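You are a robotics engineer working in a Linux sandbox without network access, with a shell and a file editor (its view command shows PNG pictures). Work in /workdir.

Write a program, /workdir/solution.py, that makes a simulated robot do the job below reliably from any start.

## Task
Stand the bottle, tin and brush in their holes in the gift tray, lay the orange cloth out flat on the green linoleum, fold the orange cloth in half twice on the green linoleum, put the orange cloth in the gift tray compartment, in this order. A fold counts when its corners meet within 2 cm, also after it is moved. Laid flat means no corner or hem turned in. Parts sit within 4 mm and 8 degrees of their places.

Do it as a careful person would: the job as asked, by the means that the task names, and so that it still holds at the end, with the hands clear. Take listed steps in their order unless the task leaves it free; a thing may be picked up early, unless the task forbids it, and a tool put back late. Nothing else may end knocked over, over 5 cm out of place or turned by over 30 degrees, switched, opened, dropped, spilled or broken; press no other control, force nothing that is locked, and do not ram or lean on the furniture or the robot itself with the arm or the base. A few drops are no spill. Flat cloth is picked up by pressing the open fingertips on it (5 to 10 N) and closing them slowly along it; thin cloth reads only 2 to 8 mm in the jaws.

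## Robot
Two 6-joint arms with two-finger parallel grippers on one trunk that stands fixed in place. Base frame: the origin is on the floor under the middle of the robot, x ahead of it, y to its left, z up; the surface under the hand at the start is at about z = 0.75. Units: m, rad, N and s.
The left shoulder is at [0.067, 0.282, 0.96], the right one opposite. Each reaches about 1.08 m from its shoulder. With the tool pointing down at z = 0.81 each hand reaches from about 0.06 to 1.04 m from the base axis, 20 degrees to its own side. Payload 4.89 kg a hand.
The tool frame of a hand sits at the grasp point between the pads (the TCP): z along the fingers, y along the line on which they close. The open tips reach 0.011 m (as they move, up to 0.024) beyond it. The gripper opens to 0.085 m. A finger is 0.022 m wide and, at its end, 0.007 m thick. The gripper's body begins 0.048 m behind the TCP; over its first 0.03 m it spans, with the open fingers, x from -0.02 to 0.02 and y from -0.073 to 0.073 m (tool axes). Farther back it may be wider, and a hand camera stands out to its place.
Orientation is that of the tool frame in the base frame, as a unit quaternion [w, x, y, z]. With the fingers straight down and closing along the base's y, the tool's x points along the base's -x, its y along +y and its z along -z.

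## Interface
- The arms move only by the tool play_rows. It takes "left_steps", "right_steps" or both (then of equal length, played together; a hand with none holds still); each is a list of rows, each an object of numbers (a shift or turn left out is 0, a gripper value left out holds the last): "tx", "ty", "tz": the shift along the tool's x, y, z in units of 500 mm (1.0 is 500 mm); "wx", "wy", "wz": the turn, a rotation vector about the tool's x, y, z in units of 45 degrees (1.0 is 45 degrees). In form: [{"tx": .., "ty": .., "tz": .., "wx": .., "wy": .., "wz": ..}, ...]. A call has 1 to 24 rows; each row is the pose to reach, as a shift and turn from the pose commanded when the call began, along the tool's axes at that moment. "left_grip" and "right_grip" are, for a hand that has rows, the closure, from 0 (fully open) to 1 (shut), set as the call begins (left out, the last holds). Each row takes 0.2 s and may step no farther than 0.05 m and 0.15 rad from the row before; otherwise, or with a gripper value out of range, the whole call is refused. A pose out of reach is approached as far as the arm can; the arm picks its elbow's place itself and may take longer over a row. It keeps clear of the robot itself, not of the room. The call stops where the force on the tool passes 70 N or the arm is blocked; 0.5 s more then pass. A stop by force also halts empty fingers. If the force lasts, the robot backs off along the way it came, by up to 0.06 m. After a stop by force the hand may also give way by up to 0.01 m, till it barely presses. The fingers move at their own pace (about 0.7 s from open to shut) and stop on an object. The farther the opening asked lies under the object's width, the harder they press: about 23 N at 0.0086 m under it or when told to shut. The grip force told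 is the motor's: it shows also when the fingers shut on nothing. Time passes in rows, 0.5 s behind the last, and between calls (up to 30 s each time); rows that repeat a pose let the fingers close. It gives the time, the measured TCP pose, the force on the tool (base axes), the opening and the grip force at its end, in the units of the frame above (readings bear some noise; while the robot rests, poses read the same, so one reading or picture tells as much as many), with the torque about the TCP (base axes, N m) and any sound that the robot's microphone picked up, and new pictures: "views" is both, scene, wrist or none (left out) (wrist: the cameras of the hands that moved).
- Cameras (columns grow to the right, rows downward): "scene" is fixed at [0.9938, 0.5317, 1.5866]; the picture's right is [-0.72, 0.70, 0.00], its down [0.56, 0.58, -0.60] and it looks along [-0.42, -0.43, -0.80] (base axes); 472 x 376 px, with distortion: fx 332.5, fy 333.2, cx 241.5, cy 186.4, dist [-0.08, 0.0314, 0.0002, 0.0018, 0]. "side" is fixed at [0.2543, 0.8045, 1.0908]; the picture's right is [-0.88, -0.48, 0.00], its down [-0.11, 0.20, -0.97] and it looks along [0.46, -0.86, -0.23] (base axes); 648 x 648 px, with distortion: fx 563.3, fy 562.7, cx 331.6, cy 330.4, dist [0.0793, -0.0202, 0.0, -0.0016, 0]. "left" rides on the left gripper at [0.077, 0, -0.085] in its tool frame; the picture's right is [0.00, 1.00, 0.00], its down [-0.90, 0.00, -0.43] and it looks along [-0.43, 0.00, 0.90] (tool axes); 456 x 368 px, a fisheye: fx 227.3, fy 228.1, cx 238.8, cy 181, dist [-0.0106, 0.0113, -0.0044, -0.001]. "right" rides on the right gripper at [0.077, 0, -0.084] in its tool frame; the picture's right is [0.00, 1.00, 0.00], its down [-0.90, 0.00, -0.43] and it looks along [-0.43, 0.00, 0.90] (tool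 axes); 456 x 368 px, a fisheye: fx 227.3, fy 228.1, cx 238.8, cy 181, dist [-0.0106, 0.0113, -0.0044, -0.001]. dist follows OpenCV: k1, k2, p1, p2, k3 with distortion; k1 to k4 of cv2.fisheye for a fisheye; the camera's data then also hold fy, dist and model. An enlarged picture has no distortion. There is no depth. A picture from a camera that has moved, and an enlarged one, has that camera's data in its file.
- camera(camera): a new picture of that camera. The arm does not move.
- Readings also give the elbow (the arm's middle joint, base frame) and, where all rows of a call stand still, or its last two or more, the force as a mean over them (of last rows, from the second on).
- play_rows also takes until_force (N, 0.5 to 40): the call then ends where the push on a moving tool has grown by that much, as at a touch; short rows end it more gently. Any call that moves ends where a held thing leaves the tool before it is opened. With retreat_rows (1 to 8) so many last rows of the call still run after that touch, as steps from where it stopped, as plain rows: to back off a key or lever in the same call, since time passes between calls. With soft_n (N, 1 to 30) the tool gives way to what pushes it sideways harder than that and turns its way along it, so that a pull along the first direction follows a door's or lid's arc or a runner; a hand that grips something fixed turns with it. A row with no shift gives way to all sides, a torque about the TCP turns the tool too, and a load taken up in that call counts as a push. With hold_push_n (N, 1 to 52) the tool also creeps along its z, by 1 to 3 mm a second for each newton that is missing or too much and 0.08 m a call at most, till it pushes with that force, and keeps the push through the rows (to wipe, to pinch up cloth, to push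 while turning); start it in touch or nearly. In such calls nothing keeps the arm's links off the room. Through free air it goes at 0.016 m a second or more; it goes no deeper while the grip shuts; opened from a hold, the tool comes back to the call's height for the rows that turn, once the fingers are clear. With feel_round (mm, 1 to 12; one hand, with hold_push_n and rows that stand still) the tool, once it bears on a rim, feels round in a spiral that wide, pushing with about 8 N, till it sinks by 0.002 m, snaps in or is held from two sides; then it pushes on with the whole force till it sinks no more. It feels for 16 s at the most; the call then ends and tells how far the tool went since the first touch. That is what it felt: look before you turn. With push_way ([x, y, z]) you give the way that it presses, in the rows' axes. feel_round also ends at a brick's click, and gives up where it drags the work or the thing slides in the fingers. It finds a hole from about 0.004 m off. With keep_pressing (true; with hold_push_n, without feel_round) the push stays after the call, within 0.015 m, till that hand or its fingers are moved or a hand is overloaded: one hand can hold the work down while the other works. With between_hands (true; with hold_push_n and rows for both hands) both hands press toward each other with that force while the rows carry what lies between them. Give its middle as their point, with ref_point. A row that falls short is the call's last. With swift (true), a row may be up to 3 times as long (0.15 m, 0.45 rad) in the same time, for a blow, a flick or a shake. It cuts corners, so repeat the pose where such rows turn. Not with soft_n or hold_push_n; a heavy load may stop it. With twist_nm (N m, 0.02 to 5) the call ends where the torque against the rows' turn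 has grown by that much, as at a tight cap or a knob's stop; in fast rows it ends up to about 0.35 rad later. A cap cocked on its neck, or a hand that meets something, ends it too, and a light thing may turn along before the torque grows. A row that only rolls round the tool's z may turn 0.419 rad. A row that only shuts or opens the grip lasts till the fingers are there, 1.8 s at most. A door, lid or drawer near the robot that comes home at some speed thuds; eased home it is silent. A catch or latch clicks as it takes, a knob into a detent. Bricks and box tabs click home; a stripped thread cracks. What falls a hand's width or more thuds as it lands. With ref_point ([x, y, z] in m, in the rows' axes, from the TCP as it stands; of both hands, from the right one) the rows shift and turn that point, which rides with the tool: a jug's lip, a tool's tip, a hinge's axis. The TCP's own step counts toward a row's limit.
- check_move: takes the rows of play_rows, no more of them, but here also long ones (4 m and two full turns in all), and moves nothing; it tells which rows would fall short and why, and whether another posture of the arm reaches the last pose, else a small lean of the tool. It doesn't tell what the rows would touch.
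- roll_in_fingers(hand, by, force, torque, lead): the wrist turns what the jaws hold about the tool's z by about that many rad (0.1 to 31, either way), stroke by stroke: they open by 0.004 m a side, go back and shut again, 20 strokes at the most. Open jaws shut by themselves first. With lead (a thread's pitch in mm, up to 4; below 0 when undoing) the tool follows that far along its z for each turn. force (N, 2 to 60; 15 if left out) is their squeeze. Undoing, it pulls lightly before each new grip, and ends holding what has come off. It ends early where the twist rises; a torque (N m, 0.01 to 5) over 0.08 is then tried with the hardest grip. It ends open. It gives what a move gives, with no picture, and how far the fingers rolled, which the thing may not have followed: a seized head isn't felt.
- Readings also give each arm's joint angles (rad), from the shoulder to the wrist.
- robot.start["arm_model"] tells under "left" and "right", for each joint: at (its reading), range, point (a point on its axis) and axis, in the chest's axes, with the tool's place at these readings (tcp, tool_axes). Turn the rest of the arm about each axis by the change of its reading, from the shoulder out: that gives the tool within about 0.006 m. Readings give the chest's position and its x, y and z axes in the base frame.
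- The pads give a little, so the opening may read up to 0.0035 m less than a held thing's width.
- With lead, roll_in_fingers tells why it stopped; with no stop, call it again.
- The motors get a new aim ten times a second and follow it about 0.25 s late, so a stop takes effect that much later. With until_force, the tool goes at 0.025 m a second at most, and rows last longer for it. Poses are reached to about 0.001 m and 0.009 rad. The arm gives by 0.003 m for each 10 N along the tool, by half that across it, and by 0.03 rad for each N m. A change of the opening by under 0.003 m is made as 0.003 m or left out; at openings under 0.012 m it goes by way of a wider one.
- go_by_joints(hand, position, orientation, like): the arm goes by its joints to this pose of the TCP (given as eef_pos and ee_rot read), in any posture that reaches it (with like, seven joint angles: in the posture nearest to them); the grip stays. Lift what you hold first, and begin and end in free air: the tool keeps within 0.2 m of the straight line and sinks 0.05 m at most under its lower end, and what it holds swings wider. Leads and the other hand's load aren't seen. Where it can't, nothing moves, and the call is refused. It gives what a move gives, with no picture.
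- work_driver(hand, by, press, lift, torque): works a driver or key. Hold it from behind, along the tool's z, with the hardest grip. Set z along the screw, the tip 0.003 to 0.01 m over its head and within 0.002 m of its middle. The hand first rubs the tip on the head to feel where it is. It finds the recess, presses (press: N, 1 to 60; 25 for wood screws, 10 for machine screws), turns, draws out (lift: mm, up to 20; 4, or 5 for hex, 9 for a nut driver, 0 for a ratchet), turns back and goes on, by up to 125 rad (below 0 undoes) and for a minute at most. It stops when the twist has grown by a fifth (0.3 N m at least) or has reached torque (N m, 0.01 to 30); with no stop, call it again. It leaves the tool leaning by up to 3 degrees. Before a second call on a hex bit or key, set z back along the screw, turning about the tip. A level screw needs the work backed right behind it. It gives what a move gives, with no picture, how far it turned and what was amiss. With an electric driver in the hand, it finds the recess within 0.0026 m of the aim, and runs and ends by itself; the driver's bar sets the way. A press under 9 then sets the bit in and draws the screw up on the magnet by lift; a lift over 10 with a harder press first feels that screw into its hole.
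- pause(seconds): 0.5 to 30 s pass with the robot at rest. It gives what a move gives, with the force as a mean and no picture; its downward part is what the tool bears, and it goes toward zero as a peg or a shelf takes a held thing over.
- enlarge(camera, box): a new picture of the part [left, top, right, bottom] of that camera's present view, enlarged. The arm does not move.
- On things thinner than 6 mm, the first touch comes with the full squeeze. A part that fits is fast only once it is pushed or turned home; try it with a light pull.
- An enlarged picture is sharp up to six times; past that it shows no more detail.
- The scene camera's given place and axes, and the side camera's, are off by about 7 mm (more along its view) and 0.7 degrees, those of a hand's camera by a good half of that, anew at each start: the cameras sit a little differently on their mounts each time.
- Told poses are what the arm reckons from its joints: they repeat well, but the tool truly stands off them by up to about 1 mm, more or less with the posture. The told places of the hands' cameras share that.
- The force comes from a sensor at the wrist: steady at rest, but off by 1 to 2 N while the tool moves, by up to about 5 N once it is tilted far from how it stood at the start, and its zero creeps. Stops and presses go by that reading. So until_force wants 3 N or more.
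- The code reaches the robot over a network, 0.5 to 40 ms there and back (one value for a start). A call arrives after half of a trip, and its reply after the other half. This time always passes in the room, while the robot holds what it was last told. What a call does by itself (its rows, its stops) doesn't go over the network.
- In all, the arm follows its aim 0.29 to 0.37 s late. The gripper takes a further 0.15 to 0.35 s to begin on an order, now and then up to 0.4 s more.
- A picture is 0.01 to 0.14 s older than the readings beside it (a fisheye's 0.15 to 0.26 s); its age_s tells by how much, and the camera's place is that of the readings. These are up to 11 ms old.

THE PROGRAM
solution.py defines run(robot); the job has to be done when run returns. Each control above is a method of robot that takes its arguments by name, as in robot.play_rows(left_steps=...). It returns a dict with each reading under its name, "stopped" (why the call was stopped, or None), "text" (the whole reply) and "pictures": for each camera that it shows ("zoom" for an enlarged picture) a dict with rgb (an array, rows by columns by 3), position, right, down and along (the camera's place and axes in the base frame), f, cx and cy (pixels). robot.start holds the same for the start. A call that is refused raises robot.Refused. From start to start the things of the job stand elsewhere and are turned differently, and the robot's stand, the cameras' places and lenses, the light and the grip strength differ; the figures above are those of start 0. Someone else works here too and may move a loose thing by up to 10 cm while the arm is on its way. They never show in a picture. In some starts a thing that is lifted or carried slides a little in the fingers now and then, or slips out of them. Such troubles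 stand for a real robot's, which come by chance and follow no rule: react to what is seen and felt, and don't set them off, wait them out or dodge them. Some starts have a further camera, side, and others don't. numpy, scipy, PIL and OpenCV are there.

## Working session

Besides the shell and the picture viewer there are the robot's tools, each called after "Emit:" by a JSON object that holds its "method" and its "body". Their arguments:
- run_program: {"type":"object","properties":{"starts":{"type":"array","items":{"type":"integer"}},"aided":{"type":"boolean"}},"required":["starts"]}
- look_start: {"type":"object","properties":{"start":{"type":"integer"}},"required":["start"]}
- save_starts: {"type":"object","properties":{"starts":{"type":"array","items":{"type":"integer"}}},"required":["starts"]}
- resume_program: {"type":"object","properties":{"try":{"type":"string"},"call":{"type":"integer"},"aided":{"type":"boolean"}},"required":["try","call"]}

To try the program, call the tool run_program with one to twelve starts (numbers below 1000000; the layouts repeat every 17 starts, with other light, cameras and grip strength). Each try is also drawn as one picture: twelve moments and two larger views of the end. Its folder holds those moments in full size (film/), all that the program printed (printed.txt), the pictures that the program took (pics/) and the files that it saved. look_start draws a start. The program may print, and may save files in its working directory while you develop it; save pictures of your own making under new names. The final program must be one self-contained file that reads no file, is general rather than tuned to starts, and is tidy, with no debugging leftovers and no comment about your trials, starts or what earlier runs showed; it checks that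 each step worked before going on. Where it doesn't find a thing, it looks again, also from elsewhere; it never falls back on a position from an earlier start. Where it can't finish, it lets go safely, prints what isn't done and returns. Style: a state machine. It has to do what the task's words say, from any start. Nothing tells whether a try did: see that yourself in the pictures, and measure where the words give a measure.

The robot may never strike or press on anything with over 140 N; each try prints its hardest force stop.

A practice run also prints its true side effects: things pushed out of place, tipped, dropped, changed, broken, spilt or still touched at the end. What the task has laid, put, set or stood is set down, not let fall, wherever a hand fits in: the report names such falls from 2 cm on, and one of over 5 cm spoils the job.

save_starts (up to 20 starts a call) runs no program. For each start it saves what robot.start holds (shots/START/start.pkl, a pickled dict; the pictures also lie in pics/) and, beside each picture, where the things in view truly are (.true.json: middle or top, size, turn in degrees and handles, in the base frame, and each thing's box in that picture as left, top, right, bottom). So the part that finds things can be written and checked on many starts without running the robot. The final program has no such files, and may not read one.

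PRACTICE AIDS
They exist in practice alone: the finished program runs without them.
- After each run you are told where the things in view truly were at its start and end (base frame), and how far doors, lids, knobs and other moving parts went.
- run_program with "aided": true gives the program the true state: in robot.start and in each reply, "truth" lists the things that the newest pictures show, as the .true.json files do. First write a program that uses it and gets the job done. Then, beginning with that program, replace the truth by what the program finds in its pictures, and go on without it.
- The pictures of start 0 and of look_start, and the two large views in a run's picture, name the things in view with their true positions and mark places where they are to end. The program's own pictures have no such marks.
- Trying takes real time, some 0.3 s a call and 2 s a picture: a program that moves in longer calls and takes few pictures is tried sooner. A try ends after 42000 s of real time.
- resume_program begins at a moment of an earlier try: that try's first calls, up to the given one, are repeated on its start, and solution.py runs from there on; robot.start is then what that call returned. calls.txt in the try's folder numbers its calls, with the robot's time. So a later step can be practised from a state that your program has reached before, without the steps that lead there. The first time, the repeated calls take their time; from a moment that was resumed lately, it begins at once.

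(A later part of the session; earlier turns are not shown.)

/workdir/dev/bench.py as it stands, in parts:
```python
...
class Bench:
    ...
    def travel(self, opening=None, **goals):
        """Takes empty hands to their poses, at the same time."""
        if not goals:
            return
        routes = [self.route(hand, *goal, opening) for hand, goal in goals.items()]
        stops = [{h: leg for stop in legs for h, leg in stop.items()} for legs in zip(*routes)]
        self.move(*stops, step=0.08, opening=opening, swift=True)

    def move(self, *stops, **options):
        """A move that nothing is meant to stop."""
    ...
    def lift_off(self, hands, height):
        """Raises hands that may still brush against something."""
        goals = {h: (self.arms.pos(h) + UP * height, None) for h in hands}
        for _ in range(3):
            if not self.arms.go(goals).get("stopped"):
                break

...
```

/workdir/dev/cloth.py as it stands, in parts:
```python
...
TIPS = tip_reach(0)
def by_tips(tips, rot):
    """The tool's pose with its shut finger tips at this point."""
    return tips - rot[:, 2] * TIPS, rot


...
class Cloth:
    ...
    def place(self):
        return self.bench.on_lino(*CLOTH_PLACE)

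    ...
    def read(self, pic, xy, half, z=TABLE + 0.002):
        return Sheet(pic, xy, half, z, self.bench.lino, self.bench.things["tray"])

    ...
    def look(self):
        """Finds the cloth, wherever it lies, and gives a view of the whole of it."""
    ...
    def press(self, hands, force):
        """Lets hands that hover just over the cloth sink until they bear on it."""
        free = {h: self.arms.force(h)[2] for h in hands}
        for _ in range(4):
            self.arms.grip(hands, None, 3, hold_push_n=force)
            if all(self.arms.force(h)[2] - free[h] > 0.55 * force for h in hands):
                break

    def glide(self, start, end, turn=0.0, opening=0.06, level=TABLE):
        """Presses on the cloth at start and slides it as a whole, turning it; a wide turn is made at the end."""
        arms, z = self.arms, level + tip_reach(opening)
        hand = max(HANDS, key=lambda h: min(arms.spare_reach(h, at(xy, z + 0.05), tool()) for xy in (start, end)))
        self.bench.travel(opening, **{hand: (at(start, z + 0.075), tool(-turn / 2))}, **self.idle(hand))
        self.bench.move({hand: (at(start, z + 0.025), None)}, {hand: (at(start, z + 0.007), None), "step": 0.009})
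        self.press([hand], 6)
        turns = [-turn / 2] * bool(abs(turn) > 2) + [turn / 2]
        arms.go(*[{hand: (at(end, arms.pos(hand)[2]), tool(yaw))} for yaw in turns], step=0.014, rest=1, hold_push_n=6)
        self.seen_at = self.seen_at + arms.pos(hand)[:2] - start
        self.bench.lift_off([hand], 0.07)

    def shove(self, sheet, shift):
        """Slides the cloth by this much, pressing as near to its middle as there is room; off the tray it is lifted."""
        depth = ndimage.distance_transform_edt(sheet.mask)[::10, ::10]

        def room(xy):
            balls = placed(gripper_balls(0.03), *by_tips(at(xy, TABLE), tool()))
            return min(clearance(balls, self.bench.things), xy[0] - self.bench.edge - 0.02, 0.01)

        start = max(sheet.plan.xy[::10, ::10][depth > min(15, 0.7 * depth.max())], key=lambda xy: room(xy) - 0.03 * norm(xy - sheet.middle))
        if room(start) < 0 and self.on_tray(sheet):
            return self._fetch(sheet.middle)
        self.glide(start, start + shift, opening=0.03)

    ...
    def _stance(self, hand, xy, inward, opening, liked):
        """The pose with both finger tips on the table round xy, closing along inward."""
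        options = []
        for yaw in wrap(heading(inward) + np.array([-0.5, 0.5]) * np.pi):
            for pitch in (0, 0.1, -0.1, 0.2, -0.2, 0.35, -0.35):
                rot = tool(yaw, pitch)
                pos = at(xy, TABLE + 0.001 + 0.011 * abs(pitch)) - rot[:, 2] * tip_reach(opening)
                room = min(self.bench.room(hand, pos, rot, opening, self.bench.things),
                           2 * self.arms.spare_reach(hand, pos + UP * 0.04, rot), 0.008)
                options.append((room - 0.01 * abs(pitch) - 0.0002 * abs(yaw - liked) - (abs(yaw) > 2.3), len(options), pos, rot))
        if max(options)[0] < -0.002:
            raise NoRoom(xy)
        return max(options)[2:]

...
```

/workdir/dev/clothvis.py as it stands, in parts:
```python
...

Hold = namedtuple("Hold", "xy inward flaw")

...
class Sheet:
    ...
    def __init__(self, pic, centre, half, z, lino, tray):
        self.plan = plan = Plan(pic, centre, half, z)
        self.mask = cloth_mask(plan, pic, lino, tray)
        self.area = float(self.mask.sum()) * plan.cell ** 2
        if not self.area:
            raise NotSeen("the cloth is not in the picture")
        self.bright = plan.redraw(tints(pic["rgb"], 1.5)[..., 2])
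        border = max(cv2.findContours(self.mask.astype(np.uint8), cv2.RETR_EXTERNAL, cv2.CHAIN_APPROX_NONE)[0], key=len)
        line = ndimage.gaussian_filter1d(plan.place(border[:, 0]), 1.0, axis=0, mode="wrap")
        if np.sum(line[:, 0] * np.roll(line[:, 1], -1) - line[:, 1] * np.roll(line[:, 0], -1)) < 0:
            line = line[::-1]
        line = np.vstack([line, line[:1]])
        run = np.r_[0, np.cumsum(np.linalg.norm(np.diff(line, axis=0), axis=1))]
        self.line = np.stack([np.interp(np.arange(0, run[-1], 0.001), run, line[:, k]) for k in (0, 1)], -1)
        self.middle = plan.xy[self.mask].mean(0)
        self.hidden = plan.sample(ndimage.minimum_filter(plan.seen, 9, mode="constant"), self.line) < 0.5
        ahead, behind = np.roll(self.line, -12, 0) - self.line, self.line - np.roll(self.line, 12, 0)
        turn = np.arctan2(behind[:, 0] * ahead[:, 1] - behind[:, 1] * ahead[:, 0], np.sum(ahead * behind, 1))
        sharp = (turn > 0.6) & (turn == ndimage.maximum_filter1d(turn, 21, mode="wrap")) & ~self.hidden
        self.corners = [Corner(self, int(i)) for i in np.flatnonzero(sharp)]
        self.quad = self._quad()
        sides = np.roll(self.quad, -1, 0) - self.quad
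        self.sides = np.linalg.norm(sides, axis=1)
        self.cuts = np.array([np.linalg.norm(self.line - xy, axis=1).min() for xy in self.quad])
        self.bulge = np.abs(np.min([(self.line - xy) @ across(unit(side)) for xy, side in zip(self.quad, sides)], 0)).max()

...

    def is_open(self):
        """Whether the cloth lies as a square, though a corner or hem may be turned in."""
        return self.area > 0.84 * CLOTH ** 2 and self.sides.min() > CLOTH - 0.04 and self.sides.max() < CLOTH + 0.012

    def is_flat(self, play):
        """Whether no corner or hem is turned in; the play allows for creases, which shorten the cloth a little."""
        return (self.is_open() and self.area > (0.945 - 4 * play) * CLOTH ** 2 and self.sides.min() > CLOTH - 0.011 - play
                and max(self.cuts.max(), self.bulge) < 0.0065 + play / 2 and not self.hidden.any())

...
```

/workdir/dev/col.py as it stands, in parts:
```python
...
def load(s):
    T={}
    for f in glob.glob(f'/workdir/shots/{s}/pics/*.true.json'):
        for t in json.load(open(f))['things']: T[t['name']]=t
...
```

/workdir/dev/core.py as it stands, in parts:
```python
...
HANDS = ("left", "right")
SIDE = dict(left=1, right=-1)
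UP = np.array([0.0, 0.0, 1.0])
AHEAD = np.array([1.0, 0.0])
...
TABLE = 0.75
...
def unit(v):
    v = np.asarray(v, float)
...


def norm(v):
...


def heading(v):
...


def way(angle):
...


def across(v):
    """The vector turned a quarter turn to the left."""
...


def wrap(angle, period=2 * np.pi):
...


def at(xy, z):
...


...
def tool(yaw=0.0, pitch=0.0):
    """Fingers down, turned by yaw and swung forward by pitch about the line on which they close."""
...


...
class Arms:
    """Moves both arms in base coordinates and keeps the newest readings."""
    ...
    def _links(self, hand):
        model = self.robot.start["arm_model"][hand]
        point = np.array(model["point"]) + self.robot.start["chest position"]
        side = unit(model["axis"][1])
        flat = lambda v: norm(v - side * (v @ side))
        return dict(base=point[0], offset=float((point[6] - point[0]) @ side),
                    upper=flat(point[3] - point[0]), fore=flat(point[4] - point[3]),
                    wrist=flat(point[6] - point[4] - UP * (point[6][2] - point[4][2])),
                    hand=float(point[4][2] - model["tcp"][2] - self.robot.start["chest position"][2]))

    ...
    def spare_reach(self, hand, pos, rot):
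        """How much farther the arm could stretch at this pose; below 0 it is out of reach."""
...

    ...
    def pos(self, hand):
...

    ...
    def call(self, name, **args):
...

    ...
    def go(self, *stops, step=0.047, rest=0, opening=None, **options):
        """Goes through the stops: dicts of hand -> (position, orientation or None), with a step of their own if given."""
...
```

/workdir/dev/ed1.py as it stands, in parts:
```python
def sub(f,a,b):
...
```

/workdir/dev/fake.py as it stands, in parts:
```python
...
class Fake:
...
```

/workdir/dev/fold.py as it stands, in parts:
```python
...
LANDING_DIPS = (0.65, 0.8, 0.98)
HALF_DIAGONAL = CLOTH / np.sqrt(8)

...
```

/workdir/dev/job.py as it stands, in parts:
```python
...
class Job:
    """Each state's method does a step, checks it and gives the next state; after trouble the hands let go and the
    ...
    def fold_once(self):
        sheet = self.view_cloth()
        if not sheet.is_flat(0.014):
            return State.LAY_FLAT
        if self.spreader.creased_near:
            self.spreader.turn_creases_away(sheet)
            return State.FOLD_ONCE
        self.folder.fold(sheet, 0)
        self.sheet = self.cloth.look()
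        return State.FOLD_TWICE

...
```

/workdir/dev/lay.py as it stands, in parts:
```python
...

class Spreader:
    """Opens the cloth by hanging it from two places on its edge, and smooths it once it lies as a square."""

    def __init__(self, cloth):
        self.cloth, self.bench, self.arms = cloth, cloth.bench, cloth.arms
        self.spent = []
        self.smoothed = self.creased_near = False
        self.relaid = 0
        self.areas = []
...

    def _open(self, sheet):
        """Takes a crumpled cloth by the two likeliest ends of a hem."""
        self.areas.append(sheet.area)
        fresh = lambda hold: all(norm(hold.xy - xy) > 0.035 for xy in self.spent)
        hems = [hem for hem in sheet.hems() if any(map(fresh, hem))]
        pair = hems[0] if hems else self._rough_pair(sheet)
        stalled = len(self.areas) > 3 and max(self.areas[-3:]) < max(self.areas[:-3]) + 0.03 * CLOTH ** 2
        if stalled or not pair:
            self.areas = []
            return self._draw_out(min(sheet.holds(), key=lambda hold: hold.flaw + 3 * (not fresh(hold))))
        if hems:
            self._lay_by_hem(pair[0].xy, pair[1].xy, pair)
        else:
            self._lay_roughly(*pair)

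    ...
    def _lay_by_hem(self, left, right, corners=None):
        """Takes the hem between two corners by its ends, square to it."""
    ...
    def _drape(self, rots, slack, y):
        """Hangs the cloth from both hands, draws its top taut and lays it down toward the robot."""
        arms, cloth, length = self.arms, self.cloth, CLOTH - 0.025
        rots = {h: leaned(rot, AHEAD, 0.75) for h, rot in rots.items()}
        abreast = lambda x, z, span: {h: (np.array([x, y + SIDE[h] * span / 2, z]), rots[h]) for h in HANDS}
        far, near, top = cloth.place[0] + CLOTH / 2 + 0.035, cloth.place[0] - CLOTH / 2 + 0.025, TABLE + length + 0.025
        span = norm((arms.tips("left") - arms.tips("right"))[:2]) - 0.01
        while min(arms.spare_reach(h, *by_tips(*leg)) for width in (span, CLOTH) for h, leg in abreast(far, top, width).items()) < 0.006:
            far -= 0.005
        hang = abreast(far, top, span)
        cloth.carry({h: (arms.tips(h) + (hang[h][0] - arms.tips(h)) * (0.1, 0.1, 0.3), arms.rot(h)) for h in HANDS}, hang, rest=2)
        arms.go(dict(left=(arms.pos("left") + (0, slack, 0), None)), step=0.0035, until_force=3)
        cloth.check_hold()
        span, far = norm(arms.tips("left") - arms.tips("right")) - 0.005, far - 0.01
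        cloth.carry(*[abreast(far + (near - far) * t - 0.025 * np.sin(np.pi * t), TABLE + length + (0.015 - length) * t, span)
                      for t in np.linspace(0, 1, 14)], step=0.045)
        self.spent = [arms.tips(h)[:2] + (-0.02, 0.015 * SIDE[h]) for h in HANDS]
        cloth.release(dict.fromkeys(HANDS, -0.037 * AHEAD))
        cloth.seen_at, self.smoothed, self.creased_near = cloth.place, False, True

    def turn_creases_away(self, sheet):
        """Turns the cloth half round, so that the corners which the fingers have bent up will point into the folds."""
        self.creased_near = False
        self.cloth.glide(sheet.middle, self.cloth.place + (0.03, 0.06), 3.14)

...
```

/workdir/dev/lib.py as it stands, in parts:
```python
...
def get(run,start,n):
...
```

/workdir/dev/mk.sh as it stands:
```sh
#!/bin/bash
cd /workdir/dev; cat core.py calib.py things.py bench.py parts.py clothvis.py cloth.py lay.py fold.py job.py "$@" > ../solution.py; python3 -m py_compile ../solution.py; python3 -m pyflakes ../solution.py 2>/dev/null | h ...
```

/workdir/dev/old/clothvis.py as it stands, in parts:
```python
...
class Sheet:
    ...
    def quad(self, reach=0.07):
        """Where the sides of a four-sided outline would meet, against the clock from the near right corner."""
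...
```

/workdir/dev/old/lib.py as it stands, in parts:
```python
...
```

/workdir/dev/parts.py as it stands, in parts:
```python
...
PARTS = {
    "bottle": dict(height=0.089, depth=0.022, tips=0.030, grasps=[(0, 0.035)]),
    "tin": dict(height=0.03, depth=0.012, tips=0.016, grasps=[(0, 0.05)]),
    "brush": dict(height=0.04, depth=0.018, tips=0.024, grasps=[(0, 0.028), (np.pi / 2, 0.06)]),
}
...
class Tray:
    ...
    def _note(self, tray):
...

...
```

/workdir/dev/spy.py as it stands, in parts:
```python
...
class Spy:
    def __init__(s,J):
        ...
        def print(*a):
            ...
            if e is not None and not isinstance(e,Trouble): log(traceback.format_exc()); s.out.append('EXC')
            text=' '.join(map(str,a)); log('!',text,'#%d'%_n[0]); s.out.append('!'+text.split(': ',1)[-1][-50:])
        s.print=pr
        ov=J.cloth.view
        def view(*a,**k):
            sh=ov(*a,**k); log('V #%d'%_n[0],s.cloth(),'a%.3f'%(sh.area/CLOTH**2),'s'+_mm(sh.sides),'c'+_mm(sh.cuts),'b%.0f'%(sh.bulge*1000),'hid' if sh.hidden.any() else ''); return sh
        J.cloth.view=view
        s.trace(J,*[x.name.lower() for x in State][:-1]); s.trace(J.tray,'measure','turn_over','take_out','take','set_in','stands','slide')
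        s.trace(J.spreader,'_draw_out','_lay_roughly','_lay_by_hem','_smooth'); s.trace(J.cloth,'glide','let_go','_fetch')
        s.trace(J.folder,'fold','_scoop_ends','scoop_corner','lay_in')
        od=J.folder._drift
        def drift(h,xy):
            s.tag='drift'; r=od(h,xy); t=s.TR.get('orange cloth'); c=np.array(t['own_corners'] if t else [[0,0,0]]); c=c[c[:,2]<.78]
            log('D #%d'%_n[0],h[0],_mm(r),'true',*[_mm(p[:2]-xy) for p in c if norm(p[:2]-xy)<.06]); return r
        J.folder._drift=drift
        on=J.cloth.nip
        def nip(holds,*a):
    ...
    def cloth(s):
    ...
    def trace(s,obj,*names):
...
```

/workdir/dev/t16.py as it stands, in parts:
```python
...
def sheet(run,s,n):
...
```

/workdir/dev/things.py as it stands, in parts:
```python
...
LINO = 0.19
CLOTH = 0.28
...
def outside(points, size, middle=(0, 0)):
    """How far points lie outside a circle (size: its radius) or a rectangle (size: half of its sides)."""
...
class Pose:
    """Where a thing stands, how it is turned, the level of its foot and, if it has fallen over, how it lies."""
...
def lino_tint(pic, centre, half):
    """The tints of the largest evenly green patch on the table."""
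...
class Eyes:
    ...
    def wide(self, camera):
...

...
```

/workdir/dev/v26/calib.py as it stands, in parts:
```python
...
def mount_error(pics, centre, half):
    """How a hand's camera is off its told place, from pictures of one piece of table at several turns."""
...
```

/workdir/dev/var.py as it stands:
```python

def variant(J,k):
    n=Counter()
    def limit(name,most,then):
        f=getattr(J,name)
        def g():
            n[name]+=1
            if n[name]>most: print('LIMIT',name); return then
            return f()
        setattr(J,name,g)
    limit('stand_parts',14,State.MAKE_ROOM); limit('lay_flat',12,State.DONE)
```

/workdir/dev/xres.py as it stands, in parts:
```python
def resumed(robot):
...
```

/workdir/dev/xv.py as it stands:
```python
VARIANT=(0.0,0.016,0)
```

```bash
cd /workdir/dev; export PYTHONPATH=$PYTHONPATH:/workdir/dev:/workdir; mkdir -p v32; cp core.py calib.py things.py bench.py parts.py clothvis.py cloth.py lay.py fold.py job.py spy.py var.py v32/; cat ed1.py; grep -n "_ARM" *.py | cut -c1-120 | head -5
python3 - <<'E'
from ed1 import sub
sub('cloth.py','''    def glide(self, start, end, turn=0.0, opening=0.06, level=TABLE):
        """Presses on the cloth at start and slides it as a whole, turning it; a wide turn is made at the end."""''','''    def glide(self, start, end, turn=0.0, opening=0.06, level=TABLE, via=None):
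        """Presses on the cloth at start and slides it as a whole, turning it; a wide turn is made at the end."""''')
sub('cloth.py','''        turns = [-turn / 2] * bool(abs(turn) > 2) + [turn / 2]
        arms.go(*[{hand: (at(end, arms.pos(hand)[2]), tool(yaw))} for yaw in turns], step=0.014, rest=1, hold_push_n=6)
''','''        legs = [(end, -turn / 2)] * bool(abs(turn) > 2) + [(via, turn / 2)] * (via is not None) + [(end, turn / 2)]
        arms.go(*[{hand: (at(xy, arms.pos(hand)[2]), tool(yaw))} for xy, yaw in legs], step=0.014, rest=1, hold_push_n=6)
''')
sub('cloth.py','''    def shove(self, sheet, shift):''','''    def wheel(self, start, end, turn):
        """Slides and turns the open cloth with a hand on either side of its middle; under one hand it would buckle."""
        def stop(middle, z, yaw, **step):
            return dict({h: (at(middle + SIDE[h] * 0.11 * across(way(yaw)), z + TIPS), tool(yaw)) for h in HANDS}, **step)

        self.bench.travel(0.025, **stop(start, TABLE + 0.07, -turn / 2))
        self.bench.move(stop(start, TABLE + 0.025, -turn / 2), stop(start, TABLE + 0.006, -turn / 2, step=0.009))
        self.press(HANDS, 5)
        z = np.mean([self.arms.tips(h)[2] for h in HANDS])
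        self.arms.go(*[stop(end, z, yaw) for yaw in np.linspace(-turn / 2, turn / 2, 15)], step=0.014, rest=1, hold_push_n=5)
        self.seen_at = end
        self.bench.lift_off(HANDS, 0.06)

    def shove(self, sheet, shift):''')
s=open('lay.py').read()
i=s.index('    def turn_creases_away')
s=s[:i]+'''    def turn_round(self, sheet):
        """Turns the cloth half round, a little to the left of its place, where its corners have room."""
        start, turn = sheet.quad.mean(0), np.pi / 2 + wrap(-heading(sheet.quad[1] - sheet.quad[0]), np.pi / 2) / 2
        for _ in range(2):
            self.cloth.wheel(start, self.cloth.place + (0.03, 0.05), turn)
            start = self.cloth.seen_at
        self.creased_near = not self.creased_near

    def _comb(self, quad):
        """Slides the near side out over the table's edge, where what is turned in falls open, and draws it back."""
        middle, inward = quad.mean(0), across(unit(quad[2] - quad[1]))
        near, far = min((quad[[0, 3]] - middle) @ inward), (middle - quad[1]) @ inward
        brink = np.array([self.bench.edge + max(0.025, near - 0.075), self.cloth.place[1]])
        self.cloth.glide(middle, self.cloth.place + AHEAD * (CLOTH / 2 - far), -heading(-inward), via=brink)
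        self.cloth.seen_at = self.cloth.place

    def _stretch(self, ends):
        """Strokes two opposite corners outward, one with each hand, and draws the cloth out between them."""
        def tips(depth, z, **step):
            for hand, xy, other in zip(HANDS, ends, ends[::-1]):
                inward = unit(other - xy)
                step[hand] = (at(xy + inward * depth, z + TIPS), tool(wrap(heading(inward) - np.pi / 2, np.pi)))
            return step

        pull = np.clip((CLOTH * np.sqrt(2) - norm(ends[0] - ends[1])) / 2 + 0.003, 0.006, 0.045)
        self.bench.travel(0.008, **tips(0.059, TABLE + 0.06))
        self.bench.move(tips(0.059, TABLE + 0.02), tips(0.059, TABLE + 0.004, step=0.008), tips(0.02, TABLE + 0.004, step=0.011), rest=1)
        self.cloth.press(HANDS, 5)
        self.arms.go(tips(0.02 - pull, self.arms.tips("left")[2]), step=0.004, rest=1, hold_push_n=5)
        self.arms.go({h: (self.arms.pos(h) + UP * 0.012, None) for h in HANDS}, rest=2, opening=0.025)
        self.bench.lift_off(HANDS, 0.05)
'''
open('lay.py','w').write(s)
E
cat > xcomb.py <<'E'
from PIL import Image
_mm=lambda v:'('+','.join('%d'%round(x*1000) for x in v)+')'
_N={'tray':'oak gift tray','bottle':'oil bottle','tin':'beeswax tin','brush':'wax brush'}
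class Lab:
    def __init__(s,robot):
        resumed(robot); s.J=J=Job(robot); s.A=J.bench.arms; s.B=B=J.bench; s.TR={}; s.robot=robot; s.n=0
        for cam in('scene','right','left'):
            for t in s.A.call('camera',camera=cam)['truth']: s.TR[t['name']]=t
        t=s.TR['green linoleum']; B.lino=np.array(t.get('top',t.get('centre'))[:2]); B.edge=B.lino[0]-0.209
        for k,n in _N.items():
            t=s.TR[n]; B.things[k]=Pose(t['centre'],np.radians(t['yaw']),TABLE if k=='tray' else t['foot_top_z'][0])
        B.things['chair']=Pose(B.lino+(-0.07,-0.66),-np.pi/2)
        for h in HANDS: B.eyes.tint[h]=lino_tint(B.eyes.wide('left'),B.lino,0.19)
        B.eyes.tint['left']=np.array(TINT); B.eyes.fix['left']=np.array(FIX)
        J.cloth.seen_at=np.array(s.TR['orange cloth']['centre'][:2])
        oc=B.eyes.close
        def close(*a):
            s.pic=oc(*a); return s.pic
        B.eyes.close=close
    def see(s,tag):
        sh=s.J.cloth.look(); s.n+=1; Image.fromarray(s.pic['rgb']).save('v%02d_%s.png'%(s.n,tag))
        for t in s.A.call('camera',camera='left')['truth']: s.TR[t['name']]=t
        t=s.TR['orange cloth']; c=np.array(t['own_corners'])
        print(tag,'lo%.2f top%d'%(t['lies_open'],round((t['top_z']-.75)*1000)),'z'+_mm(c[:,2]-.75),'a%.3f'%(sh.area/CLOTH**2),'s'+_mm(sh.sides),'c'+_mm(sh.cuts),'b%.0f'%(sh.bulge*1000),'off'+_mm(sh.quad.mean(0)-s.J.cloth.place),'%.0fdeg'%np.degrees(heading(sh.quad[1]-sh.quad[0])))
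        return sh
def run(robot):
    L=Lab(robot); S=L.J.spreader; sh=L.see('start')
    for op in OPS:
        if op=='c': S._comb(sh.quad)
        if op=='a': S._stretch(sh.quad[[3,1]])
        if op=='b': S._stretch(sh.quad[[2,0]])
        if op=='t': S.turn_round(sh)
        sh=L.see(op)
E
cat > lab.sh <<'E'
#!/bin/bash
# lab.sh RUN START PICNO OPS
cd /workdir/dev; export PYTHONPATH=$PYTHONPATH:/workdir/dev:/workdir
python3 - "$@" > xv.py <<'P'
import sys
from lib import *
run,st,n,ops=sys.argv[1:5]
d=get(run,int(st),int(n)); pic=d['pic']; pos,rot,_=d['state']['left']
start=pickle.load(open(sorted(glob.glob('/workdir/shots/*/start.pkl'))[0],'rb'))
print('_ARM=',repr(start['arm_model']).replace('array','np.array'))
print('TINT=',[float(x) for x in pic['lino']]); print('FIX=[0.]*6'); print('OPS=%r'%ops)
P
./mk.sh xres.py xcomb.py xv.py
E
chmod +x lab.sh; ./lab.sh 032 66 44 cabtab; cut -c1-200 xv.py; grep -n "_ARM" xv.py | wc -l
```

```text
def sub(f,a,b):
    s=open(f).read(); assert s.count(a)==1,(f,a,s.count(a)); open(f,'w').write(s.replace(a,b))
devutil2.py:14:_ARM={'left': {'at': [-0.05114, 0.03787, 0.0, 1.64009, 1.67761, 1.57027, -0.05271], 'range': [[-2.96706, 
expbase.py:3:        if 'arm_model' not in robot.start: robot.start['arm_model']=_ARM
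hooks.py:34:    if 'arm_model' not in robot.start: robot.start['arm_model']=_ARM
xres.py:2:    if 'arm_model' not in robot.start: robot.start['arm_model']=_ARM
_ARM= {'left': {'at': [-0.05114, 0.03787, 0.0, 1.64009, 1.67761, 1.57027, -0.05271], 'range': [[-2.96706, 2.96706], [-1.65806, 1.95477], [0.0, 0.0], [0.03491, 2.86234], [-1.15192, 4.76475], [-2.96706,
TINT= [-0.36500370502471924, 0.08368518948554993, 4.963153839111328]
FIX=[0.]*6
OPS='cabtab'
1
```

```bash
cd /workdir/dev; export PYTHONPATH=$PYTHONPATH:/workdir/dev:/workdir; python3 - <<'E'
from ed1 import sub
sub('lab.sh',"print('FIX=[0.]*6');","cl=[pickle.load(open(f,'rb')) for f in sorted(glob.glob(f'/workdir/runs/{run}_start{st}/d*_survey_closel.pkl'))[:3]]; print('FIX=',[float(x) for x in mount_error([c['pic'] for c in cl],cl[0]['args'][1],0.2)[0]]);")
E
./lab.sh 032 66 44 cabtab; tail -3 xv.py
```

```text
TINT= [-0.36500370502471924, 0.08368518948554993, 4.963153839111328]
FIX= [0.005567593496757742, -0.001383854451858736, -0.003141063170619746, -0.0018583458389582726, 0.006937002188510932, -0.003723948728569441]
OPS='cabtab'
```

Emit:
{"method": "resume_program", "body": {"try": "032_start66", "call": 123, "aided": true}}

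```text
start 66: the program ran to its end; ended at 269 s after 70 calls; force stops 0; side effects: none; picture: runs/033_start66/film.png
truly, at the start (base frame, m): oak gift tray middle [0.887, -0.164, 0.765], turned -60.0 degrees; oil bottle middle [0.66, -0.454, 0.794], turned -52.0 degrees; beeswax tin middle [0.635, -0.208, 0.765], turned -97.0 degrees; wax brush middle [0.614, -0.313, 0.77], turned -85.0 degrees; orange cloth middle [0.774, 0.293, 0.765], its own corners [[0.708, 0.229, 0.751], [0.761, 0.281, 0.751], [0.811, 0.406, 0.751], [0.807, 0.226, 0.751]], 27% lying open; green linoleum top [0.79, 0.02, 0.75], turned -90.0 degrees; gift tray compartment top [0.915, -0.147, 0.755], turned -60.0 degrees; walnut finial middle [0.77, -0.58, 0.993], turned -90.0 degrees; chair spindle middle [0.77, -0.61, 0.904], turned -90.0 degrees; crest rail middle [0.77, -0.64, 0.968], turned -90.0 degrees; chair spindle middle [0.77, -0.64, 0.904], turned -90.0 degrees; doll chair middle [0.72, -0.64, 0.871], turned -90.0 degrees
truly, at the end (base frame, m): oak gift tray middle [0.904, -0.253, 0.765], turned -60.0 degrees; oil bottle middle [0.78, -0.242, 0.802], turned -55.0 degrees; beeswax tin middle [0.811, -0.296, 0.783], turned -134.0 degrees; wax brush middle [0.847, -0.36, 0.782], turned -60.0 degrees; orange cloth middle [0.789, 0.111, 0.751], its own corners [[0.661, 0.254, 0.751], [0.642, -0.019, 0.752], [0.915, -0.032, 0.753], [0.932, 0.238, 0.764]], 98% lying open; green linoleum top [0.79, 0.02, 0.75], turned -90.0 degrees; gift tray compartment top [0.932, -0.237, 0.755], turned -60.0 degrees; walnut finial middle [0.77, -0.58, 0.993], turned -90.0 degrees; chair spindle middle [0.77, -0.61, 0.904], turned -90.0 degrees; crest rail middle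 [0.77, -0.64, 0.968], turned -90.0 degrees; chair spindle middle [0.77, -0.64, 0.904], turned -90.0 degrees; doll chair middle [0.72, -0.64, 0.871], turned -90.0 degrees
start lo0.85 top29 z(1,2,22,11) a0.814 s(228,272,244,265) c(3,0,5,3) b6 off(-36,9) -8deg
c lo0.96 top15 z(1,2,2,15) a0.928 s(270,272,268,270) c(19,1,5,4) b13 off(-2,0) -1deg
a lo0.98 top15 z(1,2,2,15) a0.942 s(272,272,271,273) c(19,1,5,2) b14 off(0,-1) -1deg
b lo0.97 top14 z(1,2,2,14) a0.949 s(273,273,274,273) c(2,2,1,3) b3 off(-2,0) 1deg
t lo0.98 top14 z(1,2,2,14) a0.946 s(275,272,274,270) c(1,4,0,2) b3 off(28,50) -4deg
a lo1.00 top14 z(1,2,3,14) a0.961 s(275,276,274,273) c(2,1,1,2) b3 off(28,50) -4deg
b lo0.98 top14 z(1,2,3,14) a0.942 s(271,273,272,271) c(1,1,0,2) b3 off(31,54) -4deg
```

```bash
cd /workdir/dev; export PYTHONPATH=$PYTHONPATH:/workdir/dev:/workdir; python3 - <<'E'
from ed1 import sub
s=open('lay.py').read()
i=s.index('class Spreader'); j=s.index('    def _open(self')
s=s[:i]+'''DIAGONALS = ((3, 1), (2, 0))


class Spreader:
    """Opens the cloth by hanging it from two places on its edge. Each pinch leaves a crease, so a cloth that lies
    mostly open is mended by sliding and stroking."""

    def __init__(self, cloth):
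        self.cloth, self.bench, self.arms = cloth, cloth.bench, cloth.arms
        self.spent, self.areas = [], []
        self.tried = Counter()
        self.relaid = self.quarters_due = 0
        self.cramped = None

    def _flat(self, sheet):
        return sheet.is_flat(0.005 * all(self.tried[ends] for ends in DIAGONALS) + 0.005 * (self.relaid > 1))

    def lies_flat(self, sheet):
        return self._flat(sheet) and outside(sheet.quad, (LINO, LINO), self.bench.lino).max() < -0.002

    def improve(self, sheet):
        """Makes one move that brings the cloth nearer to lying flat on the linoleum."""
        cloth, off, cramped, self.cramped = self.cloth, self.cloth.place - sheet.middle, self.cramped, None
        if sheet.is_open():
            self.areas = []
        if self._flat(sheet):
            cloth.glide(sheet.middle, cloth.place, -sheet.skew)
        elif norm(off - (0, 0.02)) > 0.09:
            cloth.shove(sheet, off - (0, 0.03))
            self.spent = []
        elif cramped is not None:
            cloth.shove(sheet, 0.045 * unit(cloth.place - cramped))
        elif sheet.is_spread() and self._mend(sheet):
            return
        elif not sheet.is_open():
            self._open(sheet)
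        else:
            self.relaid += 1
            self._lay_by_hem(*[sheet.quad[k] + unit(sheet.quad[3 - k] - sheet.quad[k]) * 1.4 * max(0, sheet.cuts[k] - 0.008)
                               for k in (2, 1)])

    def _mend(self, sheet):
        """Applies the remedy that suits the faults best; False if all have been tried since the cloth was laid down."""
        quad, cuts, tried = sheet.quad, sheet.cuts, self.tried
        fault = lambda i, j: max(DIAGONAL - norm(quad[i] - quad[j]) - 0.016, cuts[i] - 0.008, cuts[j] - 0.008)
        due = [ends for ends in DIAGONALS if tried[ends] < 1 + (fault(*ends) > 0) + tried["corner"] * (fault(*ends) > 0)]
        worst = int(np.argmax(cuts))
        if not tried["comb"] and max(CLOTH - sheet.sides[[0, 2]].min(), cuts[[0, 3]].max()) > 0.022:
            tried["comb"] += 1
            self._comb(quad)
        elif due and (norm(self.cloth.place - quad.mean(0)) > 0.04 or abs(sheet.skew) > 0.35) and tried["glide"] < 3:
            tried["glide"] += 1
            self.cloth.glide(quad.mean(0), self.cloth.place, -sheet.skew)
        elif due:
            ends = max(due, key=lambda ends: fault(*ends) - tried[ends])
            tried[ends] += 1
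            self._stretch(quad[list(ends)])
        elif cuts[worst] > 0.008 and sheet.area > 0.75 * CLOTH ** 2 and tried["corner"] < 2:
            tried["corner"] += 1
            if worst in (1, 2):
                self.turn(sheet, 1 if worst == 2 else -1)
                quad = self.cloth.look().quad
            self._comb(quad)
        else:
            return False
        return True

'''+s[j:]
i=s.index('    def turn_round'); j=s.index('    def _comb(self')
s=s[:i]+'''    def turn(self, sheet, quarters):
        """Turns the cloth by quarter turns, a little to the left of its place, where its corners have room."""
        start = sheet.quad.mean(0)
        for _ in range(abs(quarters)):
            self.cloth.wheel(start, self.cloth.place + (0.03, 0.05), (quarters * np.pi / 2 - sheet.skew) / abs(quarters))
            start = self.cloth.seen_at
            self.quarters_due = int((self.quarters_due - np.sign(quarters) + 1) % 4 - 1)

'''+s[j:]
open('lay.py','w').write(s)
sub('lay.py','''        cloth.seen_at, self.smoothed, self.creased_near = cloth.place, False, True
''','''        cloth.seen_at, self.tried, self.quarters_due = cloth.place, Counter(), 2
''')
sub('lay.py','''CLOTH * np.sqrt(2) - norm(ends[0]''','''DIAGONAL - norm(ends[0]''')
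sub('lay.py','''        self.arms.go({h: (self.arms.pos(h) + UP * 0.012, None) for h in HANDS}, rest=2, opening=0.025)
''','''        self.arms.go(tips(0.012 - pull, TABLE + 0.013), rest=2, opening=0.025)
''')
sub('lay.py','''        self.bench.move(tips(0.059, TABLE + 0.02), tips(0.059, TABLE + 0.004, step=0.008), tips(0.02, TABLE + 0.004, step=0.011), rest=1)
''','''        self.bench.move(tips(0.059, TABLE + 0.02), tips(0.059, TABLE + 0.004, step=0.008),
                        tips(0.019, TABLE + 0.004, step=0.011), rest=1)
''')
sub('lay.py','tips(0.02 - pull,','tips(0.019 - pull,')
sub('clothvis.py','''        self.cuts = np.array(''','''        self.skew = wrap(heading(sides[0] - sides[2] - across(sides[1] - sides[3])), np.pi / 2)
        self.cuts = np.array(''')
sub('clothvis.py','''    def is_open(self):''','''    def is_spread(self):
        """Whether the cloth lies mostly open, in four sides."""
        return self.area > 0.6 * CLOTH ** 2 and self.sides.min() > 0.6 * CLOTH and self.sides.max() < CLOTH + 0.02

    def is_open(self):''')
sub('clothvis.py','''Hold = namedtuple''','''DIAGONAL = CLOTH * np.sqrt(2)

Hold = namedtuple''')
sub('fold.py','HALF_DIAGONAL = CLOTH / np.sqrt(8)','HALF_DIAGONAL = DIAGONAL / 4  # Of the cloth folded twice.')
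sub('job.py','''        if self.spreader.creased_near:
            self.spreader.turn_creases_away(sheet)
''','''        if self.spreader.quarters_due:  # On the far side, the corners that the fingers have bent up will point into the folds.
            self.spreader.turn(sheet, self.spreader.quarters_due)
''')
sub('spy.py',"'_lay_by_hem','_smooth'); s.trace(J.cloth,'glide',","'_lay_by_hem','_stretch','_comb'); s.trace(J.cloth,'glide','wheel',")
sub('var.py',"limit('lay_flat',12,","limit('lay_flat',20,")
E
grep -n "LAY_FLAT = " job.py; ./mk.sh spy.py var.py; cat dry.py; python3 dry.py | tail -12 | cut -c1-200
cat > t49.py <<'E'
from lib import *
exec(open('fake.py').read())
# exercise improve() on stored sheets with the fake robot
import itertools
E
cat fake.py; sed -n 1,20p t16.py
```

```text
11:    LAY_FLAT = ("laying the cloth out flat", 45)
"""runs the built solution on the fake robot, with a survey put in by hand"""
import runpy,os,sys,numpy as np,pickle,glob
from fake import Fake
os.makedirs('/tmp/dry',exist_ok=True); os.chdir('/tmp/dry')
G=runpy.run_path('/workdir/solution.py'); G['run'](Fake(7))
os.system('grep -v "^    c" log.txt | cut -c1-200 | tail -25')
> lay_flat #184 c575 t544
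V #186 lo0.29 top50 z(1,1,1,1) pair(148,148) all(209,209) a0.261 s(105,207,100,230) c(4,35,22,16) b38 
> glide (742,416) (709,129) #186 c579 t546
> lay_flat #186 c587 t559
V #188 lo0.29 top50 z(1,1,1,1) pair(148,148) all(209,209) a0.261 s(105,207,100,230) c(4,35,22,16) b38 
> glide (742,416) (709,129) #188 c591 t562
> lay_flat #188 c599 t574
V #190 lo0.29 top50 z(1,1,1,1) pair(148,148) all(209,209) a0.261 s(105,207,100,230) c(4,35,22,16) b38 
> glide (742,416) (709,129) #190 c603 t577
! LIMIT lay_flat #190
END 591.800000000001 lo0.29 top50 z(1,1,1,1) pair(148,148) all(209,209)
t was. !the tray is no longer where it was. !the tray is no longer where it was. !the tray is no longer where it was. !the tray is no longer where it was. !the tray is no longer where it was. !the tra
"""a kinematic stand-in for the robot: catches slips of the pen before a real run. Pictures are the start's."""
import numpy as np
from scipy.spatial.transform import Rotation as Rot
class Fake:
    class Refused(Exception): pass
    def __init__(s,k):
        from col import load
        s.start,s.T=load(k); s.start['truth']=list(s.T.values()); s.s={a:b for a,b in s.start.items() if a not in('pictures','arm_model')}; s.widths=[]
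    def R(s,h): w,x,y,z=s.s[h+'_ee_rot']; return Rot.from_quat([x,y,z,w]).as_matrix()
    def play_rows(s,**k):
        m=3 if k.get('swift') else 1
        for h in('left','right'):
            if h+'_steps' not in k: assert h+'_grip' not in k,'grip without rows'; continue
            rows=k[h+'_steps']; assert 1<=len(rows)<=24; R=s.R(h); p=np.array(s.s[h+'_eef_pos']); pt=np.zeros(3); pr=Rot.identity()
            for r in rows:
                t=np.array([r.get(a,0) for a in('tx','ty','tz')])*.5; w=Rot.from_rotvec(np.array([r.get(a,0) for a in('wx','wy','wz')])*np.pi/4)
                assert np.linalg.norm(t-pt)<=.05*m and (pr.inv()*w).magnitude()<=.15*m; pt,pr=t,w
                if hasattr(s,'A') and s.A.spare_reach(h,p+R@t,R@w.as_matrix())<0: print('reach',h,p+R@t)
            s.s[h+'_eef_pos']=list(p+R@t); q=Rot.from_matrix(R@w.as_matrix()).as_quat(); s.s[h+'_ee_rot']=[q[3],*q[:3]]
            if h+'_grip' in k:
                w=0.0853*(1-k[h+'_grip']); s.s[h+'_width']=0.003 if w<0.001 else w+0.012*(len(rows)==1 and w<s.s[h+'_width']-0.02)
        s.s['time']+=len(rows)*.2+.5
        return dict(s.s,text='',stopped=None)
    def camera(s,camera): return dict(s.s,pictures={camera:dict(s.start['pictures'][camera])})
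    def enlarge(s,camera,box): return dict(s.s,pictures={'zoom':dict(s.start['pictures'][camera])})
from lib import *
from fake import Fake
def sheet(run,s,n):
    d=get(run,s,n); a=d['args']; t=[x for x in d['truth'] if x['name']=='oak gift tray'][0]
    return Sheet(d['pic'],a[1],a[2],TABLE+.002,d['lino'],Pose(t['centre'],np.radians(t['yaw'])))
if __name__=='__main__':
  r=Fake(7); J=Job(r); B=J.bench; r.A=B.arms; B.lino=np.array([0.74,0.12]); B.edge=0.531; C=J.cloth; S=J.spreader; F=J.folder
  B.eyes.tint={h:np.array([-.3,.1,5]) for h in HANDS}
  B.things['tray']=Pose((0.73,-0.19),np.radians(-27)); J.tray.filled=list(PARTS); J.tray._note(B.things['tray'])
  def T(tag): print(tag,round(r.s['time'],1),[B.arms.tips(h).round(3) for h in HANDS],C.holding)
  sh=sheet('010',41,19); C.seen_at=sh.middle; S.improve(sh); T('glide')
  l,rr=S._rough_pair(sh); o=C.place-sh.middle
  S._lay_roughly(l._replace(xy=l.xy+o),rr._replace(xy=rr.xy+o)); T('rough')
  S._draw_out(l._replace(xy=l.xy+o)); T('draw')
  sh=sheet('010',41,28); C.seen_at=sh.middle; S.improve(sh); T('smooth'); S.improve(sh); T('hem')
  S._lay_by_hem(*[c.xy for c in sh.hems()[0]],sh.hems()[0]); T('hem2')
  L=[sheet('024',41,int(os.path.basename(f)[1:4])) for f in sorted(glob.glob('../runs/024_start41/d*closel.pkl'))]
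  print([(L[0].corner_near(L[0].quad[k]+(.015,-.008),np.array(o))-L[0].quad[k]) for k,o in((1,(1,-1)),(2,(1,1)))])
  F._to_edge=lambda s,k:(s,dict(left=.275,right=.275))
  F.fold(L[1],0); T('fold')
```

```bash
cd /workdir/dev; export PYTHONPATH=$PYTHONPATH:/workdir/dev:/workdir; python3 - <<'E'
from ed1 import sub
sub('lay.py','''if tried[ends] < 1 + (fault(*ends) > 0) + tried["corner"] * (fault(*ends) > 0)]''','''if tried[ends] < (2 + tried["corner"] if fault(*ends) > 0 else 1)]''')
sub('job.py','"laying the cloth out flat", 45','"laying the cloth out flat", 70')
E
./mk.sh spy.py var.py
cat > t49.py <<'E'
from t16 import *
for run,st,n in (('032',66,44),('032',66,47),('028',70,61),('032',67,48),('032',66,52),('028',74,104)):
  r=Fake(7); J=Job(r); B=J.bench; r.A=B.arms; B.lino=get(run,st,n)['lino']; B.edge=B.lino[0]-.209; C=J.cloth; S=J.spreader
  B.eyes.tint={h:np.array([-.3,.1,5]) for h in HANDS}
  B.things['tray']=Pose(B.lino+(0,-0.33),np.radians(-90)); J.tray.filled=list(PARTS); J.tray._note(B.things['tray'])
  sh=sheet(run,st,n); C.seen_at=sh.middle; C.look=lambda:sh; out=[]; S.quarters_due=2
  for o,ns in((S,('_comb','_stretch','turn','_lay_by_hem','_lay_roughly')),(C,('glide',))):
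    for k in ns:
      def w(*a,_f=getattr(o,k),_k=k,**kw): out.append(_k); return _f(*a,**kw)
      setattr(o,k,w)
  while not any('lay' in x for x in out): S.improve(sh)
  S.turn(sh,2); print(run,st,n,round(np.degrees(sh.skew)),out,S.quarters_due)
E
python3 t49.py 2>&1 | cut -c1-330 | uniq | tail -30
```

```text
reach right [0.86 0.03 0.81]
reach right [0.86 0.03 0.84]
reach right [0.86 0.03 0.81]
reach right [0.86 0.03 0.84]
032 66 44 -5 ['_comb', 'glide', '_stretch', '_stretch', '_stretch', '_stretch', '_lay_by_hem', 'turn'] 0
reach right [0.86 0.03 0.84]
032 66 47 0 ['_stretch', '_stretch', '_stretch', 'turn', '_comb', 'glide', '_stretch', 'turn', '_comb', 'glide', '_stretch', '_lay_by_hem', 'turn'] 0
reach right [0.86 0.07 0.78]
reach right [0.87 0.08 0.78]
reach right [0.87 0.08 0.81]
reach right [0.87 0.08 0.84]
reach right [0.84 0.08 0.84]
reach right [0.86 0.07 0.78]
reach right [0.87 0.08 0.78]
reach right [0.87 0.08 0.81]
reach right [0.87 0.08 0.84]
028 70 61 -1 ['_comb', 'glide', '_stretch', '_stretch', '_stretch', '_stretch', '_lay_by_hem', 'turn'] 0
032 67 48 13 ['_comb', 'glide', 'glide', 'glide', 'glide', '_stretch', '_stretch', '_stretch', '_stretch', '_lay_by_hem', 'turn'] 0
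reach right [0.86 0.03 0.84]
032 66 52 -2 ['_comb', 'glide', '_stretch', '_stretch', '_stretch', '_stretch', 'turn', '_comb', 'glide', '_stretch', '_stretch', 'turn', '_comb', 'glide', '_stretch', '_stretch', '_lay_by_hem', 'turn'] 0
reach right [0.81 0.13 0.78]
reach right [0.81 0.13 0.81]
reach right [0.81 0.13 0.84]
reach right [0.81 0.13 0.78]
reach right [0.81 0.13 0.81]
reach right [0.81 0.13 0.84]
028 74 104 0 ['_comb', 'glide', '_stretch', '_stretch', '_stretch', '_stretch', '_comb', 'glide', '_stretch', '_stretch', '_comb', 'glide', '_stretch', '_stretch', '_lay_by_hem', 'turn'] 0
```

```bash
cd /workdir/dev; export PYTHONPATH=$PYTHONPATH:/workdir/dev:/workdir; cat > t50.py <<'E'
from t16 import *
r=Fake(7); A=Arms(r); print(A.links)
for y in (-0.3,-0.1,0.03,0.13,0.2):
    print(y,[round(A.spare_reach('right',np.array([x,y,.81]),tool(.78)),3) for x in (0.8,0.83,0.86,0.89,0.92,0.95)])
E
python3 t50.py
```

```text
{'left': {'base': array([0.06, 0.42, 0.96]), 'offset': -0.13402240944132116, 'upper': 0.42497127467283824, 'fore': 0.3920515839517718, 'wrist': 0.10003427636521298, 'hand': 0.242}, 'right': {'base': array([ 0.06, -0.42,  0.96]), 'offset': 0.13398089142765923, 'upper': 0.42500326851960296, 'fore': 0.3920728986125371, 'wrist': 0.10005376726921825, 'hand': 0.242}}
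-0.3 [0.173, 0.143, 0.113, 0.084, 0.054, 0.024]
-0.1 [0.116, 0.088, 0.06, 0.032, 0.004, -0.024]
0.03 [0.056, 0.03, 0.004, -0.022, -0.049, -0.076]
0.13 [-0.0, -0.025, -0.049, -0.074, -0.099, -0.125]
0.2 [-0.044, -0.067, -0.091, -0.115, -0.139, -0.163]
```

```bash
cd /workdir/dev; export PYTHONPATH=$PYTHONPATH:/workdir/dev:/workdir; python3 - <<'E'
from col import load
print([(k,[round(v,2) for v in (lambda t:t.get('top',t.get('centre')))(load(k)[1]['green linoleum'])[:2]]) for k in range(17)])
E
python3 - <<'E'
from ed1 import sub
s=open('cloth.py').read()
i=s.index('    def wheel('); j=s.index('    def shove(')
s=s[:i]+'''    def wheel(self, start, end, turn):
        """Slides and turns the open cloth with a hand on either side of its middle; under one hand it would buckle."""
        def stop(middle, z, yaw, **step):
            return dict({h: by_tips(at(middle + SIDE[h] * 0.11 * across(way(yaw)), z), tool(yaw)) for h in HANDS}, **step)

        def spare(yaws):
            return min(0.02, *(self.arms.spare_reach(h, *pose) for xy, yaw in ((start, yaws[0]), (end, yaws[0]), (end, yaws[-1]))
                               for h, pose in stop(xy, TABLE + 0.07, yaw).items()))

        yaws = max((np.linspace(-turn / 2, turn / 2, 15) - bias for bias in (0, 0.2, 0.4, 0.6)), key=spare)
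        self.bench.travel(0.025, **stop(start, TABLE + 0.07, yaws[0]))
        self.bench.move(stop(start, TABLE + 0.025, yaws[0]), stop(start, TABLE + 0.006, yaws[0], step=0.009))
        self.press(HANDS, 5)
        z = np.mean([self.arms.tips(h)[2] for h in HANDS])
        self.arms.go(*[stop(end, z, yaw) for yaw in yaws], step=0.014, rest=1, hold_push_n=5)
        self.seen_at = end
        self.bench.lift_off(HANDS, 0.06)

'''+s[j:]
open('cloth.py','w').write(s)
s=open('lay.py').read()
i=s.index('    def _stretch(')
s=s[:i]+'''    def _stretch(self, ends):
        """Strokes two opposite corners outward, one with each hand, and draws the cloth out between them."""
        pull, inward = np.clip((DIAGONAL - norm(ends[0] - ends[1])) / 2 + 0.003, 0.006, 0.045), unit(ends[1] - ends[0])
        corners, rots = dict(zip(HANDS, ends)), {}
        for hand, xy in corners.items():
            spare = lambda rot: self.arms.spare_reach(hand, *by_tips(at(xy - SIDE[hand] * inward * (pull - 0.012), TABLE + 0.06), rot))
            rots[hand] = max((tool(wrap(heading(inward) - np.pi / 2, np.pi), pitch) for pitch in (0, 0.1, 0.2, 0.3, 0.4)),
                             key=lambda rot: min(0.008, spare(rot)))

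        def tips(depth, z, **step):
            return dict({h: by_tips(at(xy + SIDE[h] * inward * depth, z + 0.011 * abs(rots[h][2, 0])), rots[h])
                         for h, xy in corners.items()}, **step)

        self.bench.travel(0.008, **tips(0.059, TABLE + 0.06))
        self.bench.move(tips(0.059, TABLE + 0.02), tips(0.059, TABLE + 0.004, step=0.008),
                        tips(0.019, TABLE + 0.004, step=0.011), rest=1)
        self.cloth.press(HANDS, 5)
        self.arms.go({h: (self.arms.pos(h) - at(SIDE[h] * inward * pull, 0), None) for h in HANDS}, step=0.004, rest=1, hold_push_n=5)
        self.arms.go(tips(0.012 - pull, TABLE + 0.013), rest=2, opening=0.025)
        self.bench.lift_off(HANDS, 0.05)
'''
open('lay.py','w').write(s)
E
./mk.sh spy.py var.py; sed -i "s/(('032',66,44),/(('032',63,42),('032',71,47),('032',66,44),/" t49.py; python3 t49.py 2>&1 | cut -c1-230 | uniq | tail -30
```

```text
[(0, [0.74, 0.12]), (1, [0.74, 0.02]), (2, [0.79, 0.07]), (3, [0.74, 0.12]), (4, [0.74, 0.02]), (5, [0.74, 0.12]), (6, [0.74, 0.12]), (7, [0.74, 0.12]), (8, [0.74, 0.02]), (9, [0.74, 0.02]), (10, [0.74, 0.02]), (11, [0.74, 0.02]), (12, [0.79, 0.07]), (13, [0.74, 0.07]), (14, [0.74, -0.08]), (15, [0.79, 0.02]), (16, [0.74, -0.08])]
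032 63 42 -12 ['glide', 'glide', 'glide', '_stretch', '_stretch', '_stretch', '_lay_by_hem', 'turn'] 0
032 71 47 -7 ['_stretch', '_stretch', '_stretch', '_comb', 'glide', '_stretch', '_comb', 'glide', '_stretch', '_lay_by_hem', 'turn'] 0
032 66 44 -5 ['_comb', 'glide', '_stretch', '_stretch', '_stretch', '_stretch', '_lay_by_hem', 'turn'] 0
032 66 47 0 ['_stretch', '_stretch', '_stretch', 'turn', '_comb', 'glide', '_stretch', 'turn', '_comb', 'glide', '_stretch', '_lay_by_hem', 'turn'] 0
028 70 61 -1 ['_comb', 'glide', '_stretch', '_stretch', '_stretch', '_stretch', '_lay_by_hem', 'turn'] 0
032 67 48 13 ['_comb', 'glide', 'glide', 'glide', 'glide', '_stretch', '_stretch', '_stretch', '_stretch', '_lay_by_hem', 'turn'] 0
032 66 52 -2 ['_comb', 'glide', '_stretch', '_stretch', '_stretch', '_stretch', 'turn', '_comb', 'glide', '_stretch', '_stretch', 'turn', '_comb', 'glide', '_stretch', '_stretch', '_lay_by_hem', 'turn'] 0
028 74 104 0 ['_comb', 'glide', '_stretch', '_stretch', '_stretch', '_stretch', '_comb', 'glide', '_stretch', '_stretch', '_comb', 'glide', '_stretch', '_stretch', '_lay_by_hem', 'turn'] 0
```

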